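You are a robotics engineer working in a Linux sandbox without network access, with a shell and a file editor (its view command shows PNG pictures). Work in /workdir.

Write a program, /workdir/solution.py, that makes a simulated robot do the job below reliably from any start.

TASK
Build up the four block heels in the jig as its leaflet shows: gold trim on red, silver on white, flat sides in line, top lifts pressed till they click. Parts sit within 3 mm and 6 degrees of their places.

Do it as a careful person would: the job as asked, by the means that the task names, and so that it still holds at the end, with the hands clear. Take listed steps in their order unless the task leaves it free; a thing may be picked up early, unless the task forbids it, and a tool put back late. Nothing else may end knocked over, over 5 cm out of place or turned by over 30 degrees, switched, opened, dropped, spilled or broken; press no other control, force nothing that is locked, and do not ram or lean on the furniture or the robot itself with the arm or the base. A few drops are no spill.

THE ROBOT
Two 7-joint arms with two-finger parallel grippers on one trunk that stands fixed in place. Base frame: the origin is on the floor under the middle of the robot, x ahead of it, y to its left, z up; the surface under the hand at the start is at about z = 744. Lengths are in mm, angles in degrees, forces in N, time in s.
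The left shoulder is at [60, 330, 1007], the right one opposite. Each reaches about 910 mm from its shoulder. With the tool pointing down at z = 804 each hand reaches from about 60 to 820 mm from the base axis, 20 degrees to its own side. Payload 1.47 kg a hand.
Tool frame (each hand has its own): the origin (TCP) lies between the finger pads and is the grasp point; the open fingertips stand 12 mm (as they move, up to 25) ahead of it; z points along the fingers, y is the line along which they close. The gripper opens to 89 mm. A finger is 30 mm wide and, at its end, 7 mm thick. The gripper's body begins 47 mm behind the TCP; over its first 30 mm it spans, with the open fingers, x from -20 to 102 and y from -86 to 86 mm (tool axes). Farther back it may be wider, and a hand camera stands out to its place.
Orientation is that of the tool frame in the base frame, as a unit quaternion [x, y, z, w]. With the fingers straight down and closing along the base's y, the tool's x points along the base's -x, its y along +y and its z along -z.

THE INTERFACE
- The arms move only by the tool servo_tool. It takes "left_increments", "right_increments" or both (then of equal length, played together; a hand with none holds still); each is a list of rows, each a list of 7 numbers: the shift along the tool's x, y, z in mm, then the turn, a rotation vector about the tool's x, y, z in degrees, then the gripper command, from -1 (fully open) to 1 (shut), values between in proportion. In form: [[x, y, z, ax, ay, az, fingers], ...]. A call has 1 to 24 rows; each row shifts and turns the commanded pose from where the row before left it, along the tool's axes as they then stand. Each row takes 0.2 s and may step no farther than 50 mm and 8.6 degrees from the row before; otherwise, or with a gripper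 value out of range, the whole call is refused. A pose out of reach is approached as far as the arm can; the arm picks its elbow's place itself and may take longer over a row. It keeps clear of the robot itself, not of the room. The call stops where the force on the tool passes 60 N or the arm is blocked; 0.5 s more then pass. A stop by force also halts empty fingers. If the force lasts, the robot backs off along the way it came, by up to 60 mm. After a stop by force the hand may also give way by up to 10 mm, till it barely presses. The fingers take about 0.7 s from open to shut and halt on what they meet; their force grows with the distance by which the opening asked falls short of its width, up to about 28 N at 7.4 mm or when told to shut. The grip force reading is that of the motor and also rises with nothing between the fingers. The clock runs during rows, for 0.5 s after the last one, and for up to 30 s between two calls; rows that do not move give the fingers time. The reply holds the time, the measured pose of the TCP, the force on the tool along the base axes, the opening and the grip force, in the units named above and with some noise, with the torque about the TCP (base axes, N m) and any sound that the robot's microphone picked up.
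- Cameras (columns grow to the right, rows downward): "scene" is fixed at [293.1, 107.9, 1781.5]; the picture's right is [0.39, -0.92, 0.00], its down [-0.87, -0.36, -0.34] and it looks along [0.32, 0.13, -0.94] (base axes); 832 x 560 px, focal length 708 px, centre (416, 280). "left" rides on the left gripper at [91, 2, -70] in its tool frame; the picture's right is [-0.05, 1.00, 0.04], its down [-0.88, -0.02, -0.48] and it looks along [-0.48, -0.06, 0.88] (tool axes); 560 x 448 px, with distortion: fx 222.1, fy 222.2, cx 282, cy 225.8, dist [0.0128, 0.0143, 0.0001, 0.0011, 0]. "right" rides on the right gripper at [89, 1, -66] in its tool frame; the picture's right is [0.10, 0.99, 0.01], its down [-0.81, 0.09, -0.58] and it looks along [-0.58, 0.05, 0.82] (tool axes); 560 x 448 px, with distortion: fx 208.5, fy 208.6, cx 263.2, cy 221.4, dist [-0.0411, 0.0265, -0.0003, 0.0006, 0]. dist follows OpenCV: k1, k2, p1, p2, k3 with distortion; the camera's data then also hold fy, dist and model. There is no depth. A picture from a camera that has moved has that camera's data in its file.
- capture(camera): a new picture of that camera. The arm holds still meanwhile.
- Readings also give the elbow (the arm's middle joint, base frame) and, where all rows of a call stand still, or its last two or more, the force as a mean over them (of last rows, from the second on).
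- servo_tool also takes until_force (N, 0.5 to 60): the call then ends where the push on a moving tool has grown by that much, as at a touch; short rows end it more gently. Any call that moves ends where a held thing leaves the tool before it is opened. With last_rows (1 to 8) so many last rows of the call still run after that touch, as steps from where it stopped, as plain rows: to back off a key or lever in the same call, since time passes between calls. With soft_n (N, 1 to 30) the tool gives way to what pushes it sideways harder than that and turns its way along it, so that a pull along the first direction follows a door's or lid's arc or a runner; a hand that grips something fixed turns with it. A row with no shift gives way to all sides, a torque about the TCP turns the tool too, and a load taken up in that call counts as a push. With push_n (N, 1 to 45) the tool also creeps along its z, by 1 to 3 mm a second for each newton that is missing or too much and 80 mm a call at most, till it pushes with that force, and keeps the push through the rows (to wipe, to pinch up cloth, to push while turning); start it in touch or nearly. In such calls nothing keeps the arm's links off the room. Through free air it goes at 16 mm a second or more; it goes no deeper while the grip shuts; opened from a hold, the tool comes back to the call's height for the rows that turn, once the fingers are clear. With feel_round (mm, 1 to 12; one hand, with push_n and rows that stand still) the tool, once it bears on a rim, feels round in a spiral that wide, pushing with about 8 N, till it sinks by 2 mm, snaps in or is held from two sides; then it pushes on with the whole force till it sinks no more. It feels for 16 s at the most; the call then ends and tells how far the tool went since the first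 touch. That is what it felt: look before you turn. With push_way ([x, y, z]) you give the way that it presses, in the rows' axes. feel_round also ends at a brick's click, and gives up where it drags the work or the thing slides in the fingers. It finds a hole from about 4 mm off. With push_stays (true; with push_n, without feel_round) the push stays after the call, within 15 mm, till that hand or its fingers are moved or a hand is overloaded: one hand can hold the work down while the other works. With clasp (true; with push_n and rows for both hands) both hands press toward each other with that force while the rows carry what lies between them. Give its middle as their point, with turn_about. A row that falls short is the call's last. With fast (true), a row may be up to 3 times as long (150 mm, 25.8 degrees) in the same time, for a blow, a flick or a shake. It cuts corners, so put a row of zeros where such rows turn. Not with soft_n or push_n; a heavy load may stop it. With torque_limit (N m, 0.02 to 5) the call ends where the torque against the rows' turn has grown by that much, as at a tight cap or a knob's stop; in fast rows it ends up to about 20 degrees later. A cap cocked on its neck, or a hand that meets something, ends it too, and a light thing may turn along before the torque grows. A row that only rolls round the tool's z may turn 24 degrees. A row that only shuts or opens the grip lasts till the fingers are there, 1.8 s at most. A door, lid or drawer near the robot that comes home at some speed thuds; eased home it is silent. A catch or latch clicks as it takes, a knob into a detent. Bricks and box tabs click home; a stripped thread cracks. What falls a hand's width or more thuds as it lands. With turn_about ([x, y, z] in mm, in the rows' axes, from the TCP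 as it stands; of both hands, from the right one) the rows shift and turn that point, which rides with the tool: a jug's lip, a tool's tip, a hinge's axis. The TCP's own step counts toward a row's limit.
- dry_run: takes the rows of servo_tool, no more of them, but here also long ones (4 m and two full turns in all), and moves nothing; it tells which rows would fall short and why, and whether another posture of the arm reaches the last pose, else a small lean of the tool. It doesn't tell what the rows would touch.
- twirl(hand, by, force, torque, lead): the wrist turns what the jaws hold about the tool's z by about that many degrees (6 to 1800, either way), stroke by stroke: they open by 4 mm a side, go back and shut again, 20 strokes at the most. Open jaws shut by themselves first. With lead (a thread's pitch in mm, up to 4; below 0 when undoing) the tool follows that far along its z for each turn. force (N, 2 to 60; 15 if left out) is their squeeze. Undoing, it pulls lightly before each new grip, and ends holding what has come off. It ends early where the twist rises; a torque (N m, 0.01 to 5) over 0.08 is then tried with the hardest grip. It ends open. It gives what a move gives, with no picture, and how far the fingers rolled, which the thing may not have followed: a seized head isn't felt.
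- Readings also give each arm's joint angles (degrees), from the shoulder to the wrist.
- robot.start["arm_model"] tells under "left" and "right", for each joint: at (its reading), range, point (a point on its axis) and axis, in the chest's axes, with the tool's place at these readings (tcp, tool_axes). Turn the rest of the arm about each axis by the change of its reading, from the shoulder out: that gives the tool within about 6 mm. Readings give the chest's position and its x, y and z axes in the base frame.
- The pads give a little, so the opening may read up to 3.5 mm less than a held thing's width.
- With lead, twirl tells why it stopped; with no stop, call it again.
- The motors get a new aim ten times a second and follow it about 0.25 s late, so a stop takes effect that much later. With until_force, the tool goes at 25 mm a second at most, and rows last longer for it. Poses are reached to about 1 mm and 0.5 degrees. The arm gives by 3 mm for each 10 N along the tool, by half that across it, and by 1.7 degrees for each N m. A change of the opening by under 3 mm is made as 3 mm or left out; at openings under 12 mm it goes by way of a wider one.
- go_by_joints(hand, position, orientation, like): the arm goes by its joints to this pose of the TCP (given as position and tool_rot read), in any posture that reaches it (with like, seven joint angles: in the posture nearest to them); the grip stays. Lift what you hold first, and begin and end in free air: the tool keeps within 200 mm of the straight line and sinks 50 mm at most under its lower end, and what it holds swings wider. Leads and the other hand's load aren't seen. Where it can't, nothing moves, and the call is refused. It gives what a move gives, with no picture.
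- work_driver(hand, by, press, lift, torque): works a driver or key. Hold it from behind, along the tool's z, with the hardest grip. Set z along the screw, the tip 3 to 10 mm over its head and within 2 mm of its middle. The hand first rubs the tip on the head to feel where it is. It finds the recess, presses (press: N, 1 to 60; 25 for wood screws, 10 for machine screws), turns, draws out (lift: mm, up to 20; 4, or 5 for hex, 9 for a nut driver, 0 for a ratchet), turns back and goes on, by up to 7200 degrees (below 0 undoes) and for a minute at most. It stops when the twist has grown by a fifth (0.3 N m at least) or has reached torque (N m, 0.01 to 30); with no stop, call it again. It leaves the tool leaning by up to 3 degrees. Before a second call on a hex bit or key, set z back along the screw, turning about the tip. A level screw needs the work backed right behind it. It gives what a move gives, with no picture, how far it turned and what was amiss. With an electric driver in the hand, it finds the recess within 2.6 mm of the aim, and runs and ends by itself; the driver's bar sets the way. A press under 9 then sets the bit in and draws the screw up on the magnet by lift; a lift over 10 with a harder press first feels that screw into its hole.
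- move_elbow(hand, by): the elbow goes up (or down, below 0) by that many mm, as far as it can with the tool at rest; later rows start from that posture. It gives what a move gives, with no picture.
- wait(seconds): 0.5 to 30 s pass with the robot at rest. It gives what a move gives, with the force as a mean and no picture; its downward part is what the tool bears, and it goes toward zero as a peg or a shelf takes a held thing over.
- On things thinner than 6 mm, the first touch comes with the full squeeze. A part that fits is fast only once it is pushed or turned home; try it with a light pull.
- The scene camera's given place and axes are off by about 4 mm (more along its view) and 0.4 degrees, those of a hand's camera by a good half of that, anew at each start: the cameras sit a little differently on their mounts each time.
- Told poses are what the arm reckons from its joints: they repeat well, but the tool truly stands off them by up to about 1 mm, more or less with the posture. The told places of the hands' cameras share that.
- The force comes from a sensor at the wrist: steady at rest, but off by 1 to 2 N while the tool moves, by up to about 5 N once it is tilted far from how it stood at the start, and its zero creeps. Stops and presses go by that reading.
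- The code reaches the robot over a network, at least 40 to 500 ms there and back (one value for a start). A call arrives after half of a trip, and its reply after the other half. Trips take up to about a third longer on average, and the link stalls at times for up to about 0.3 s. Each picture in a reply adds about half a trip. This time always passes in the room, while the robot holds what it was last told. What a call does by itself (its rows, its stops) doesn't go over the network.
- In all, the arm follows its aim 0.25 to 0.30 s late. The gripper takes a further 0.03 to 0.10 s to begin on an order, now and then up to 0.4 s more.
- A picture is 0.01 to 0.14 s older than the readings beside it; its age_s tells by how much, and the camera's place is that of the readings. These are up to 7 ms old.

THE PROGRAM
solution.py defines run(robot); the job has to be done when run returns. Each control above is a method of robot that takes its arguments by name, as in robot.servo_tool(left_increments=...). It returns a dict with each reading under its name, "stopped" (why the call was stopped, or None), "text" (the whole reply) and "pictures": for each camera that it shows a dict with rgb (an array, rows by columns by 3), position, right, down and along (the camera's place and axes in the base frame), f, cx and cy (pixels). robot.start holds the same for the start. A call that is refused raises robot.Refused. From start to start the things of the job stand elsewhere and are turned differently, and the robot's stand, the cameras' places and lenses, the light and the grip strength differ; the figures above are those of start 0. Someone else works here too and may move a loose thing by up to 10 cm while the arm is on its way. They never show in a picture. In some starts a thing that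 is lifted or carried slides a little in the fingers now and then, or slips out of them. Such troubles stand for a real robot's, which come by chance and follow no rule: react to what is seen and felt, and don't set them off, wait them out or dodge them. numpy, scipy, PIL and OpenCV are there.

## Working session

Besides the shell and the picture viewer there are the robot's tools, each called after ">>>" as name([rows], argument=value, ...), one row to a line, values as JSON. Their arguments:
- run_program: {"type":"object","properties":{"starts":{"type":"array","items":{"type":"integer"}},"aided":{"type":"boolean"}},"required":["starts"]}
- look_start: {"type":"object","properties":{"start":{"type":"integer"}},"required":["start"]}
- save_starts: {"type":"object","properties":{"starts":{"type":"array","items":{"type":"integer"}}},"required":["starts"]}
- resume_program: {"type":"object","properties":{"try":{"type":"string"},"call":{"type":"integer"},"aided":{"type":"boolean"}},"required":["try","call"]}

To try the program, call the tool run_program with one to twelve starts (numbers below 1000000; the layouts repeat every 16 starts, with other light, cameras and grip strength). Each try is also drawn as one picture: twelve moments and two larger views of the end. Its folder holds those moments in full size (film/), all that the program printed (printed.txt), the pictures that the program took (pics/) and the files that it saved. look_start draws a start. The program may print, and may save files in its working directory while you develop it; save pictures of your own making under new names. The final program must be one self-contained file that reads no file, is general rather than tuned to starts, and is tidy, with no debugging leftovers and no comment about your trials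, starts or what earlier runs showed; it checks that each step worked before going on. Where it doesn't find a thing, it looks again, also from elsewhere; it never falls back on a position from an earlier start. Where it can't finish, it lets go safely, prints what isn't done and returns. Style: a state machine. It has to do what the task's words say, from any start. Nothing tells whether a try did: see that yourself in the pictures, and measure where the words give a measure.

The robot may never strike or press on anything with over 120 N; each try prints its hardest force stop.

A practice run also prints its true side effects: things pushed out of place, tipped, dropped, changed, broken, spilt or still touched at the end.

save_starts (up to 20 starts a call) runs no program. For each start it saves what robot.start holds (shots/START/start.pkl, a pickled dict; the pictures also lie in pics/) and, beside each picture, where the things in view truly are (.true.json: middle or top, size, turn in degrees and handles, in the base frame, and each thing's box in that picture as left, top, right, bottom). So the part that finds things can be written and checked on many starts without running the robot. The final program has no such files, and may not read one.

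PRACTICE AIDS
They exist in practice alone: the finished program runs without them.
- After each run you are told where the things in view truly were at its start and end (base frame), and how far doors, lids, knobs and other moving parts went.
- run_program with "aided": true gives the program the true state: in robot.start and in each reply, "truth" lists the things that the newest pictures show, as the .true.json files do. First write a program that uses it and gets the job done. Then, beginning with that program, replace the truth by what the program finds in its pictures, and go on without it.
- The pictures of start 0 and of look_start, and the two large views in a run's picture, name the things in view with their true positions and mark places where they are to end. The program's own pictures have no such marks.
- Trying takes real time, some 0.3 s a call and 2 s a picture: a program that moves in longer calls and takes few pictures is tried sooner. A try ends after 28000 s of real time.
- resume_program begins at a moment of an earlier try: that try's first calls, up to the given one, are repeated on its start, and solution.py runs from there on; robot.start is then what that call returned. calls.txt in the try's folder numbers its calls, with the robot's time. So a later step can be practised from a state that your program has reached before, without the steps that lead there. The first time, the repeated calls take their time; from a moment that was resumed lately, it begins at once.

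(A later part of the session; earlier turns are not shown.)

>>> run_program(starts=[3,5], aided=true)

```text
start 3: the program ran to its end; ended at 138 s after 62 calls; force stops 0; side effects: hf heel1 is still touched; picture: runs/012_start3/film.png
truly, at the start (base frame, mm): keeper bar middle [702.0, 8.0, 750.0], turned -76.0 degrees; red block heel middle [550.0, -211.0, 767.0], turned -24.0 degrees; steel heel tube middle [677.0, 330.0, 767.0], turned 57.0 degrees; gold trim plate middle [689.0, 405.0, 748.0], turned -68.0 degrees; red block heel middle [597.0, 424.0, 767.0], turned 107.0 degrees; steel heel tube middle [683.0, 297.0, 767.0], turned -44.0 degrees; gold trim plate middle [436.0, 420.0, 748.0], turned -145.0 degrees; white block heel middle [513.0, 288.0, 767.0], turned 127.0 degrees; steel heel tube middle [689.0, 265.0, 767.0], turned 118.0 degrees; silver trim plate middle [438.0, -131.0, 748.0], turned -82.0 degrees; white block heel middle [591.0, -328.0, 767.0], turned -13.0 degrees; steel heel tube middle [695.0, 232.0, 767.0], turned 3.0 degrees; silver trim plate middle [645.0, -159.0, 748.0], turned 54.0 degrees; top lift middle [452.0, -4.0, 752.0], turned 67.0 degrees; top lift middle [680.0, -311.0, 752.0], turned 136.0 degrees; top lift middle [509.0, 178.0, 752.0], turned 117.0 degrees
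truly, at the end (base frame, mm): keeper bar middle [702.0, 8.0, 750.0], turned -76.0 degrees; red block heel middle [550.0, -211.0, 767.0], turned -24.0 degrees; gold trim plate middle [689.0, 405.0, 748.0], turned -68.0 degrees; red block heel middle [596.0, 193.0, 784.0], turned -86.0 degrees; steel heel tube middle [683.0, 297.0, 767.0], turned -44.0 degrees; gold trim plate middle [436.0, 420.0, 748.0], turned -145.0 degrees; white block heel middle [513.0, 288.0, 767.0], turned 127.0 degrees; steel heel tube middle [689.0, 265.0, 767.0], turned 118.0 degrees; silver trim plate middle [438.0, -131.0, 748.0], turned -82.0 degrees; white block heel middle [591.0, -328.0, 767.0], turned -13.0 degrees; steel heel tube middle [695.0, 232.0, 767.0], turned 3.0 degrees; silver trim plate middle [645.0, -159.0, 748.0], turned 54.0 degrees; top lift middle [452.0, -4.0, 752.0], turned 67.0 degrees; top lift middle [680.0, -311.0, 752.0], turned 136.0 degrees; top lift middle [509.0, 178.0, 752.0], turned 117.0 degrees; top lift middle [641.0, -256.0, 752.0], turned -28.0 degrees
heel 1: it did not go in
Traceback (most recent call last):
  File "solution.py", line 1556, in run
    try: DevJob(robot).run()
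         ~~~~~~~~~~~~~~~~~^^
  File "solution.py", line 1289, in run
    state = state()
  File "solution.py", line 1525, in g
    try: r=f()
           ~^^
  File "solution.py", line 1444, in insert
    raise Trouble("it did not go in")
<run_path>.Trouble: it did not go in

start 5: the program ran to its end; ended at 49 s after 27 calls; force stops 0; side effects: none; picture: runs/012_start5/film.png
truly, at the start (base frame, mm): keeper bar middle [707.0, -72.0, 743.0], turned -98.0 degrees; red block heel middle [514.0, -232.0, 759.0], turned -106.0 degrees; steel heel tube middle [704.0, 249.0, 759.0], turned 160.0 degrees; gold trim plate middle [756.0, -306.0, 741.0], turned -172.0 degrees; red block heel middle [434.0, 73.0, 759.0], turned 72.0 degrees; steel heel tube middle [722.0, 224.0, 759.0], turned -146.0 degrees; gold trim plate middle [768.0, 342.0, 741.0], turned -42.0 degrees; white block heel middle [521.0, 266.0, 759.0], turned -57.0 degrees; steel heel tube middle [739.0, 199.0, 759.0], turned 168.0 degrees; silver trim plate middle [535.0, 360.0, 741.0], turned -121.0 degrees; white block heel middle [423.0, -139.0, 759.0], turned -172.0 degrees; steel heel tube middle [757.0, 174.0, 759.0], turned -108.0 degrees; silver trim plate middle [539.0, -348.0, 741.0], turned 64.0 degrees; top lift middle [667.0, 293.0, 745.0], turned 107.0 degrees; top lift middle [496.0, -56.0, 745.0], turned 27.0 degrees; top lift middle [659.0, -279.0, 745.0], turned 150.0 degrees
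truly, at the end (base frame, mm): keeper bar middle [707.0, -72.0, 743.0], turned -98.0 degrees; red block heel middle [514.0, -232.0, 759.0], turned -106.0 degrees; steel heel tube middle [704.0, 249.0, 759.0], turned 160.0 degrees; gold trim plate middle [756.0, -306.0, 741.0], turned -172.0 degrees; red block heel middle [434.0, 73.0, 759.0], turned 72.0 degrees; steel heel tube middle [722.0, 224.0, 759.0], turned -146.0 degrees; gold trim plate middle [768.0, 342.0, 741.0], turned -42.0 degrees; white block heel middle [521.0, 266.0, 759.0], turned -57.0 degrees; steel heel tube middle [739.0, 199.0, 759.0], turned 168.0 degrees; silver trim plate middle [535.0, 360.0, 741.0], turned -121.0 degrees; white block heel middle [423.0, -139.0, 759.0], turned -172.0 degrees; steel heel tube middle [757.0, 174.0, 759.0], turned -108.0 degrees; silver trim plate middle [539.0, -348.0, 741.0], turned 64.0 degrees; top lift middle [667.0, 293.0, 745.0], turned 107.0 degrees; top lift middle [496.0, -56.0, 745.0], turned 27.0 degrees; top lift middle [659.0, -279.0, 745.0], turned 150.0 degrees
heel 1: the right arm finds no way: it found no way there; nothing moved
ast):
  File "solution.py", line 1556, in run
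    try: DevJob(robot).run()
         ~~~~~~~~~~~~~~~~~^^
  File "solution.py", line 1289, in run
    state = state()
  File "solution.py", line 1525, in g
    try: r=f()
           ~^^
  File "solution.py", line 1351, in measure_jig
    self.views += [self.hands.look(arm, point, 125, spin, lean)
                   ~~~~~~~~~~~~~~~^^^^^^^^^^^^^^^^^^^^^^^^^^^^^
  File "solution.py", line 1228, in look
    self.go(arm, pose, held)
    ~~~~~~~^^^^^^^^^^^^^^^^^
  File "solution.py", line 1213, in go
    self.travel(arm, pose, held)
    ~~~~~~~~~~~^^^^^^^^^^^^^^^^^
  File "solution.py", line 1201, in travel
    arm.swing(stop)
    ~~~~~~~~~^^^^^^
  File "solution.py", line 984, in swing
    raise Trouble(f"the {self.side} arm finds no way: {refusal}") from refusal
<run_path>.Trouble: the right arm finds no way: it found no way there; nothing moved
```

```bash
cd /workdir && ls && ls runs | tail -20 && wc -l src/*.py dev/*.py
```

```text
build.sh
dev
dv.py
ld.py
mont.py
pics
runs
shots
solution.py
src
start0
t.py
up.py
v
002_start1
003_start0
006_start0
007_start0
008_start0
009_start0
010_start0
011_start0
011_start1
011_start2
011_start3
011_start4
011_start5
011_start6
011_start7
012_start3
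012_start5
   97 src/00_head.py
  143 src/10_view.py
   50 src/15_hand.py
   98 src/20_shape.py
   93 src/25_parts.py
  107 src/30_fit.py
   99 src/35_plan.py
  187 src/37_bench.py
  157 src/40_arm.py
  126 src/50_grasp.py
   86 src/60_move.py
  239 src/70_job.py
   34 dev/base0.py
   10 dev/benches.py
   48 dev/devjob.py
   23 dev/exp1.py
   27 dev/exp2.py
   12 dev/exp3.py
   57 dev/kin0.py
   27 dev/log.py
   24 dev/measure_fingers.py
   37 dev/measure_jig.py
   38 dev/measure_parts.py
   18 dev/plantest.py
 1837 total
```

```bash
cd /workdir && cat src/00_head.py src/10_view.py src/15_hand.py src/20_shape.py src/25_parts.py
```

```text
"""Build up four block heels in their jig, as its leaflet shows.

The order is: heels into the nests, keeper bar onto its pins, tubes into the
heels, trim plates over the tubes, top lifts pressed in till they click.
Lengths are in mm, angles in degrees, forces in N.  A pose is a 4 x 4 matrix.
"""
import dataclasses
import functools
import itertools
import math

import cv2
import numpy as np
from scipy import ndimage
from scipy.spatial import ConvexHull
from scipy.spatial.transform import Rotation

X, Y, Z = np.eye(3)


class Trouble(Exception):
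    """A step did not work out."""


# ------------------------------------------------------------------ poses

def unit(v):
    v = np.asarray(v, float)
    return v / np.maximum(np.linalg.norm(v, axis=-1, keepdims=True), 1e-9)


def norm(v):
    return float(np.linalg.norm(v))


def shift(x=0.0, y=0.0, z=0.0):
    pose = np.eye(4)
    pose[:3, 3] = x, y, z
    return pose


def turn(vector):
    """The pose that turns by a rotation vector."""
    pose = np.eye(4)
    pose[:3, :3] = cv2.Rodrigues(np.radians(np.asarray(vector, float)))[0]
    return pose


def turn_of(pose):
    return Rotation.from_matrix(pose[:3, :3]).as_rotvec(degrees=True)


def inverse(pose):
    result = np.eye(4)
    result[:3, :3] = pose[:3, :3].T
    result[:3, 3] = -pose[:3, 3] @ pose[:3, :3]
    return result


def carry(pose, points):
    return np.asarray(points) @ pose[:3, :3].T + pose[:3, 3]


def place_of(pose):
    return pose[:3, 3]


def moved_to(pose, point):
    result = pose.copy()
    result[:3, 3] = point
    return result


def upright(point, yaw):
    return shift(*point) @ turn(Z * yaw)


def bearing(v):
    return math.degrees(math.atan2(v[1], v[0]))


def yaw_of(pose):
    return bearing(pose[:3, 0])


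def angle_between(a, b):
    return math.degrees(math.acos(np.clip(unit(a) @ unit(b), -1, 1)))


def tilt_of(pose):
    return angle_between(pose[:3, 2], Z)


def wrap(angle):
    return (angle + 180) % 360 - 180


# --------------------------------------------------------------- pictures

def sample(image, pixels):
    """The image's values at an array of (column, row) places."""
    flat = np.asarray(pixels, np.float32).reshape(-1, 2)
    padded = np.zeros((-(-max(len(flat), 1) // 512) * 512, 2), np.float32)
    padded[:len(flat)] = flat
    values = cv2.remap(image, padded.reshape(-1, 512, 2), None, cv2.INTER_LINEAR,
                       borderMode=cv2.BORDER_REPLICATE)
    values = values.reshape((len(padded),) + image.shape[2:])[:len(flat)]
    return values.reshape(np.shape(pixels)[:-1] + image.shape[2:])


def grown(image, cells):
    """The image with its high places widened, or narrowed if cells is below zero."""
    disc = cv2.getStructuringElement(cv2.MORPH_ELLIPSE, (2 * abs(int(cells)) + 1,) * 2)
    return cv2.dilate(image, disc) if cells > 0 else cv2.erode(image, disc)


def tint_of(rgb):
    """A colour without its brightness: the logarithms of green to red and of green to blue."""
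    level = np.log(np.asarray(rgb, np.float32) + 4)
    return level[..., 1:2] - level[..., ::2]


class View:
    """A picture with its camera, corrected by that camera's mounting error."""

    def __init__(self, picture, mount_error):
        self.rgb = np.ascontiguousarray(picture["rgb"], np.float32)
        self.smooth = cv2.GaussianBlur(self.rgb, (0, 0), 0.6)
        self.told = shift(*picture["position"])
        axes = np.column_stack([picture[name] for name in ("right", "down", "along")])
        self.told[:3, :3] = Rotation.from_matrix(axes).as_matrix()
        self.mount_error = mount_error
        self.focal = np.array([picture["f"], picture.get("fy", picture["f"])])
        self.middle = np.array([picture["cx"], picture["cy"]])
        self.distortion = picture.get("dist", np.zeros(5))
        self.size = np.array(self.rgb.shape[1::-1])
        self.unhidden = np.ones(self.rgb.shape[:2], np.float32)
        self.neutral = np.zeros(2)
        self.tool = None

    @property
    def pose(self):
        return self.told @ shift(*self.mount_error[:3]) @ turn(self.mount_error[3:])

    @property
    def eye(self):
        return place_of(self.pose)

    def distort(self, flat):
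        k1, k2, p1, p2, k3 = self.distortion
        x, y = flat[..., 0], flat[..., 1]
        r2 = np.minimum(x * x + y * y, 5.0)
        radial = 1 + r2 * (k1 + r2 * (k2 + r2 * k3))
        return np.stack([x * radial + 2 * p1 * x * y + p2 * (r2 + 2 * x * x),
                         y * radial + 2 * p2 * x * y + p1 * (r2 + 2 * y * y)], -1)

    def project(self, points):
        local = carry(inverse(self.pose), points)
        flat = np.clip(local[..., :2] / np.maximum(local[..., 2:], 1e-3), -9, 9)
        return self.distort(flat) * self.focal + self.middle

    def ray(self, pixels):
        seen = (np.asarray(pixels, float) - self.middle) / self.focal
        flat = seen.copy()
        for _ in range(20):
            flat += 0.6 * (seen - self.distort(flat))
        local = np.concatenate([flat, np.ones_like(flat[..., :1])], -1)
        return unit(local) @ self.pose[:3, :3].T

    def on_level(self, pixels, z):
        ray = self.ray(pixels)
        return self.eye + ray * (z - self.eye[2]) / np.minimum(ray[..., 2:], -1e-3)

    def shows(self, pixels, border=2):
        inside = np.all((pixels > border) & (pixels < self.size - 1 - border), -1)
        return inside & (sample(self.unhidden, pixels) > 0.5)

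    def cover(self, clouds, grow):
        """The mask of what convex point clouds cover in the picture."""
        mask = np.zeros(self.unhidden.shape, np.uint8)
        for cloud in clouds:
            ahead = cloud[carry(inverse(self.pose), cloud)[:, 2] > 15]
            if len(ahead) > 2:
                hull = cv2.convexHull(np.round(16 * self.project(ahead)).astype(np.int32))
                cv2.fillConvexPoly(mask, hull, 1, shift=4)
        return grown(mask, grow) > 0

    def mask_hand(self, tool, gap):
        """Leave out what the hand hides, and take its grey fingers as the neutral colour."""
        fingers, body = ([carry(tool, box_points([box], 12)) for box in boxes]
                         for boxes in (finger_boxes(gap), body_boxes(gap)))
        self.tool = tool
        self.unhidden[self.cover(fingers, 1) | self.cover(body, 6)] = 0
        self.neutral = tint_of(self.rgb[self.cover(fingers, -6)].mean(0)) - FINGER_TINT

    def light(self):
        return self.smooth.mean(2)

    def tint(self):
        return tint_of(cv2.GaussianBlur(self.rgb, (0, 0), 0.9)) - self.neutral

    def blueness(self):
        """Blue is above zero here; red, gold and wood are below it."""
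        return self.tint[..., 0] - self.tint[..., 1]

    def greenness(self):
        return self.tint.sum(2) * (np.abs(self.blueness - 0.05) < 0.24)

    def mat_colour(self):
        """How green and how bright the bench mat is in this picture."""
        green, light = self.greenness[::4, ::4], self.light[::4, ::4]
        lit = (self.unhidden[::4, ::4] > 0) & (light > 45) & (light < 215)
        chosen = lit & (green >= np.percentile(green[lit], 70))
        return np.median(green[chosen]), np.median(light[chosen])

    def shade(self):
        """The logarithm of the brightness against the mat's."""
        return np.log((self.light + 8) / self.mat_colour[1])

    def blackness(self):
        """High where it is darker and less green than the mat."""
        return -np.maximum(self.shade, -0.8) - 0.7 * np.clip(self.greenness / self.mat_colour[0], 0, 1)

    def mat(self):
        """1 where the picture surely shows the bare mat."""
        green, light = self.mat_colour
        green = ((self.greenness > max(0.5 * green, 0.09)) & (self.light > 0.35 * light)
                 & (self.smooth.max(2) < 245) & (self.unhidden > 0))
        weight = green.astype(np.float32) + 1e-3
        usual = cv2.blur(self.light * weight, (91, 91)) / cv2.blur(weight, (91, 91))
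        patches = ndimage.label(green & (self.light > 0.45 * usual) & (self.light < 1.25 * usual))[0]
        return ((patches > 0) & (np.bincount(patches.ravel())[patches] > 500)).astype(np.float32)
# --------------------------------------------------------- the hand's bulk

FULL_GAP = 88.8
FINGER_HALF_WIDTH = 15.0
FINGER_TINT = np.float32([0.0, 0.06])


def tip_reach(gap):
    """How far the fingertips stand ahead of the TCP at an opening."""
    return float(np.interp(gap, (0, 17, 33.6, 44.4, 55.7, 66.5, 78, FULL_GAP),
                           (25.0, 25.2, 24.7, 23.7, 22.1, 19.8, 16.6, 12.2)))


def finger_boxes(gap):
    """The (x, y, z) ranges that the fingers fill, in the tool's frame."""
    tip, pad = tip_reach(gap), gap / 2
    one = [((-15.5, 15.5), (pad, pad + 7), (tip - 15, tip)),
           ((-16, 16), (pad, pad + 9.5), (tip - 42, tip - 15))]
    return one + [(x, (-y[1], -y[0]), z) for x, y, z in one]


def body_boxes(gap):
    tip, pad = tip_reach(gap), gap / 2
    one = [((-18, 18), (pad + 1, pad + 22), (tip - 58, tip - 40)),
           ((-18, 18), (pad + 5, min(pad + 50, 87)), (-88, tip - 56))]
    return one + [(x, (-y[1], -y[0]), z) for x, y, z in one] + [
        ((-20, 20), (-52, 52), (-66, -47)), ((-50, 32), (-56, 56), (-120, -64)),
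        ((-40, 40), (-66, 66), (-165, -120))]


def box_points(boxes, spacing):
    """Points spread over the surfaces of boxes."""
    clouds = []
    for box in boxes:
        lines = [np.linspace(low, high, 2 + int((high - low) / spacing)) for low, high in box]
        cloud = np.stack(np.meshgrid(*lines), -1).reshape(-1, 3)
        clouds.append(cloud[np.any(np.isclose(cloud[:, :, None], box), (1, 2))])
    return np.vstack(clouds)




@functools.lru_cache(None)
def hand_points(gap, camera):
    """Points all over the hand, with its camera and the camera's stalk."""
    x, y, z = camera
    outrigger = [((x - 22, x + 24), (y - 22, y + 22), (z - 34, z + 14)),
                 ((30, x + 20), (-16, 16), (-165, z - 20)), ((-46, 46), (-46, 46), (-240, -165))]
    return np.vstack([box_points(finger_boxes(gap), 6), box_points(body_boxes(gap)[:4], 15),
                      box_points(body_boxes(gap)[4:] + outrigger, 25)])
# ----------------------------------------------------------------- shapes

def circle(radius, z, x=0.0, y=0.0, corners=20):
    angles = np.arange(corners) * 2 * math.pi / corners
    return np.column_stack([x + radius * np.cos(angles), y + radius * np.sin(angles),
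                            np.full(corners, z)])


def rectangle(x0, x1, y0, y1, z):
    return np.array([[x0, y0, z], [x1, y0, z], [x1, y1, z], [x0, y1, z]], float)


def d_outline(flat, corner, middle, side, back, z, corners=17):
    """A heel's outline round its bore: flat side toward -x, round back toward +x."""
    angles = np.linspace(-math.pi / 2, math.pi / 2, corners)
    arc = np.column_stack([middle + (back - middle) * np.cos(angles), side * np.sin(angles),
                           np.full(corners, z)])
    return np.vstack([[-flat, -corner, z], arc, [-flat, corner, z]])


class Shape:
    """Convex bodies and surface marks, with points along all of their edges."""

    def __init__(self, spacing=2.5):
        self.spacing = spacing
        self.bodies, self.planes = [], []
        self.edges = np.zeros((0, 5, 3))

    def add_edge(self, a, b, one, other, widths=(99.0, 99.0)):
        """An edge between two faces, given by their normals and their widths."""
        count = max(1, round(norm(b - a) / self.spacing))
        rows = np.empty((count, 5, 3))
        rows[:, 0] = a + np.outer((np.arange(count) + 0.5) / count, b - a)
        sharp = one is other or one @ other < 0.7
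        rows[:, 1:] = unit(b - a), one, other, (*widths, sharp)
        self.edges = np.concatenate([self.edges, rows])

    def add_body(self, low, high, edges=("low", "high", "side")):
        """The solid between two anticlockwise outlines."""
        self.bodies.append(np.vstack([low, high]))
        planes = ConvexHull(self.bodies[-1]).equations
        self.planes.append(np.unique(planes.round(4), axis=0))
        sides = unit(np.cross(np.roll(low, -1, 0) - low, high - low))
        height, width = high[0, 2] - low[0, 2], np.ptp(high[:, :2], axis=0).min()
        for i, side in enumerate(sides):
            j = (i + 1) % len(sides)
            if "low" in edges:
                self.add_edge(low[i], low[j], -Z, side, (width, height))
            if "high" in edges:
                self.add_edge(high[i], high[j], Z, side, (width, height))
            if "side" in edges:
                self.add_edge(low[i], high[i], sides[i - 1], side, (width, width))
        return self

    def add_mark(self, outline, normal=Z, closed=True):
        for a, b in zip(outline if closed else outline[:-1], np.roll(outline, -1, 0)):
            self.add_edge(a, b, normal, normal)
        return self

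    def scaled(self, scale):
        shape = Shape(self.spacing)
        shape.bodies = [body * scale for body in self.bodies]
        shape.planes = [planes * [1, 1, 1, scale] for planes in self.planes]
        shape.edges = self.edges * np.array([scale, 1, 1, 1, 1])[:, None]
        return shape

    @property
    def corners(self):
        return np.vstack(self.bodies)

    def exits(self, starts, ends, margin=0.0):
        """At what share of its length each line leaves the shape; 0 where it misses it."""
        shares = np.zeros(len(starts))
        for planes in self.planes:
            depth = starts @ planes[:, :3].T + planes[:, 3] - margin
            slope = (ends - starts) @ planes[:, :3].T
            slope[np.abs(slope) < 1e-9] = 1e-9
            enter = np.where(slope < 0, -depth / slope, 0).max(1, initial=0)
            leave = np.where(slope > 0, -depth / slope, 1).min(1, initial=1)
            shares = np.maximum(shares, leave * (enter < leave))
        return shares

    def hides(self, points, eye, margin=-0.15):
        return self.exits(points, eye, margin) > 0

    def edges_seen(self, eye, focal):
        """The indices of the edge points that show as edges from the eye."""
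        points, _, one, other, facts = self.edges.transpose(1, 0, 2)
        sight = eye - points
        sight *= focal / (sight * sight).sum(1, keepdims=True)
        first = (one * sight).sum(1) * facts[:, 0]
        second = (other * sight).sum(1) * facts[:, 1]
        outline = (first > 0) != (second > 0)
        crease = (facts[:, 2] > 0) & (np.minimum(first, second) > 2.5)
        seen = np.flatnonzero(outline | crease)
        return seen[~self.hides(points[seen], eye)]


# ---------------------------------------- the kit's measures, before scaling

JIG_THICKNESS = 11.9
NEST_PITCH = 69.87
PIN_X, PIN_Y, PIN_HEIGHT = -33.13, 147.5, 19.0
LABEL_X = (-58.9, -45.2)
KEEPER_LENGTH, KEEPER_WIDTH, KEEPER_HEIGHT = 318.7, 17.3, 12.6
HEEL_FOOT, HEEL_TOP, HEEL_HEIGHT = 22.6, 16.75, 44.0
TUBE_RADIUS, TUBE_BORE, TUBE_LENGTH = 3.75, 1.8, 34.7
TRIM_RADIUS, TRIM_HEIGHT = 16.55, 7.9
LIFT_HEIGHT, LIFT_PIN, LIFT_TILT = 7.9, 11.4, 36.5
TUBE_RACK, LIFT_RACK = (31.4, 126.7, 19.1), (26.0, 223.5, 17.5)
TUBE_PITCH, TUBE_OVER_BENCH, TUBE_OVER_HEEL = 31.1, 39.3, 7.0


def jig_shape():
    shape = Shape(spacing=4)
    shape.add_body(rectangle(-59.6, 47.5, -169.2, 169.2, -JIG_THICKNESS),
                   rectangle(-58.9, 46.8, -168.5, 168.5, 0), ["high"])
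    for y in np.arange(-1.5, 2) * NEST_PITCH:
        shape.add_mark(rectangle(*LABEL_X, y - 21.35, y + 21.35, 0), closed=False)
        inner, outer = (d_outline(12, r, 0, r, r - 0.3, 7.8, 9) + Y * y for r in (25.2, 30.35))
        shape.add_mark(np.vstack([outer, inner[::-1]]))
    for y in (-PIN_Y, PIN_Y):
        shape.add_body(circle(3.65, 0, PIN_X, y), circle(3.65, PIN_HEIGHT - 1.5, PIN_X, y),
                       ["low", "side"])
        shape.add_mark(circle(2.3, PIN_HEIGHT, PIN_X, y, 10))
    return shape


def keeper_shape():
    shape = Shape(spacing=3)
    x, end, foot = KEEPER_WIDTH / 2, KEEPER_LENGTH / 2, 135.9
    for y0, y1, z, edges in ((-end, end, 3.4, "high"), (-foot, foot, 3.4, "low"),
                             (-end, -foot, 0, "low"), (foot, end, 0, "low")):
        shape.add_body(rectangle(-x, x, y0, y1, z), rectangle(-x, x, y0, y1, KEEPER_HEIGHT),
                       [edges])
    for y in (-PIN_Y, PIN_Y):
        shape.add_mark(circle(3.9, KEEPER_HEIGHT, 0, y))
    return shape


def heel_shape():
    foot = d_outline(22.75, 21.45, 0, HEEL_FOOT, 22.45, 0)
    top = d_outline(16.6, 15.9, 0, HEEL_TOP, HEEL_TOP, HEEL_HEIGHT)
    return Shape().add_body(foot, top).add_mark(circle(4.45, HEEL_HEIGHT))


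def tube_shape():
    shape = Shape().add_body(circle(TUBE_RADIUS, 0), circle(TUBE_RADIUS, TUBE_LENGTH))
    return shape.add_mark(circle(TUBE_BORE, TUBE_LENGTH, corners=12))


def trim_shape():
    low, high = (d_outline(TRIM_RADIUS, 15.8, 0, TRIM_RADIUS, TRIM_RADIUS, z)
                 for z in (0, TRIM_HEIGHT))
    return Shape().add_body(low, high).add_mark(circle(4.95, TRIM_HEIGHT))


def lift_shape():
    low, high = (d_outline(16.5, 15.5, 0, 16.2, 16.2, z) for z in (0, LIFT_HEIGHT))
    pin = (circle(1.5, z, corners=12) for z in (-LIFT_PIN, 0))
    return Shape().add_body(low, high).add_body(*pin, [])




def rack_shape(width, length, height):
    low, high = (rectangle(-width / 2, width / 2, -length / 2, length / 2, z) for z in (0, height))
    return Shape(spacing=4).add_body(low, high, ["high"])


SHAPES = {"jig": jig_shape(), "tube rack": rack_shape(*TUBE_RACK),
          "lift rack": rack_shape(*LIFT_RACK), "heel": heel_shape(), "keeper": keeper_shape(),
          "tube": tube_shape(), "trim": trim_shape(), "lift": lift_shape()}
HEIGHTS = {"heel": HEEL_HEIGHT, "keeper": KEEPER_HEIGHT, "tube": TUBE_LENGTH,
           "trim": TRIM_HEIGHT, "lift": LIFT_HEIGHT}


class Thing:
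    """A part or a fixture, where it was last seen."""

    def __init__(self, kind, scale, pose, colour=None):
        self.kind, self.pose, self.colour = kind, pose, colour
        self.shape = SHAPES[kind].scaled(scale)

    @property
    def place(self):
        return place_of(self.pose)

    @property
    def body(self):
        return self.shape, self.pose
```

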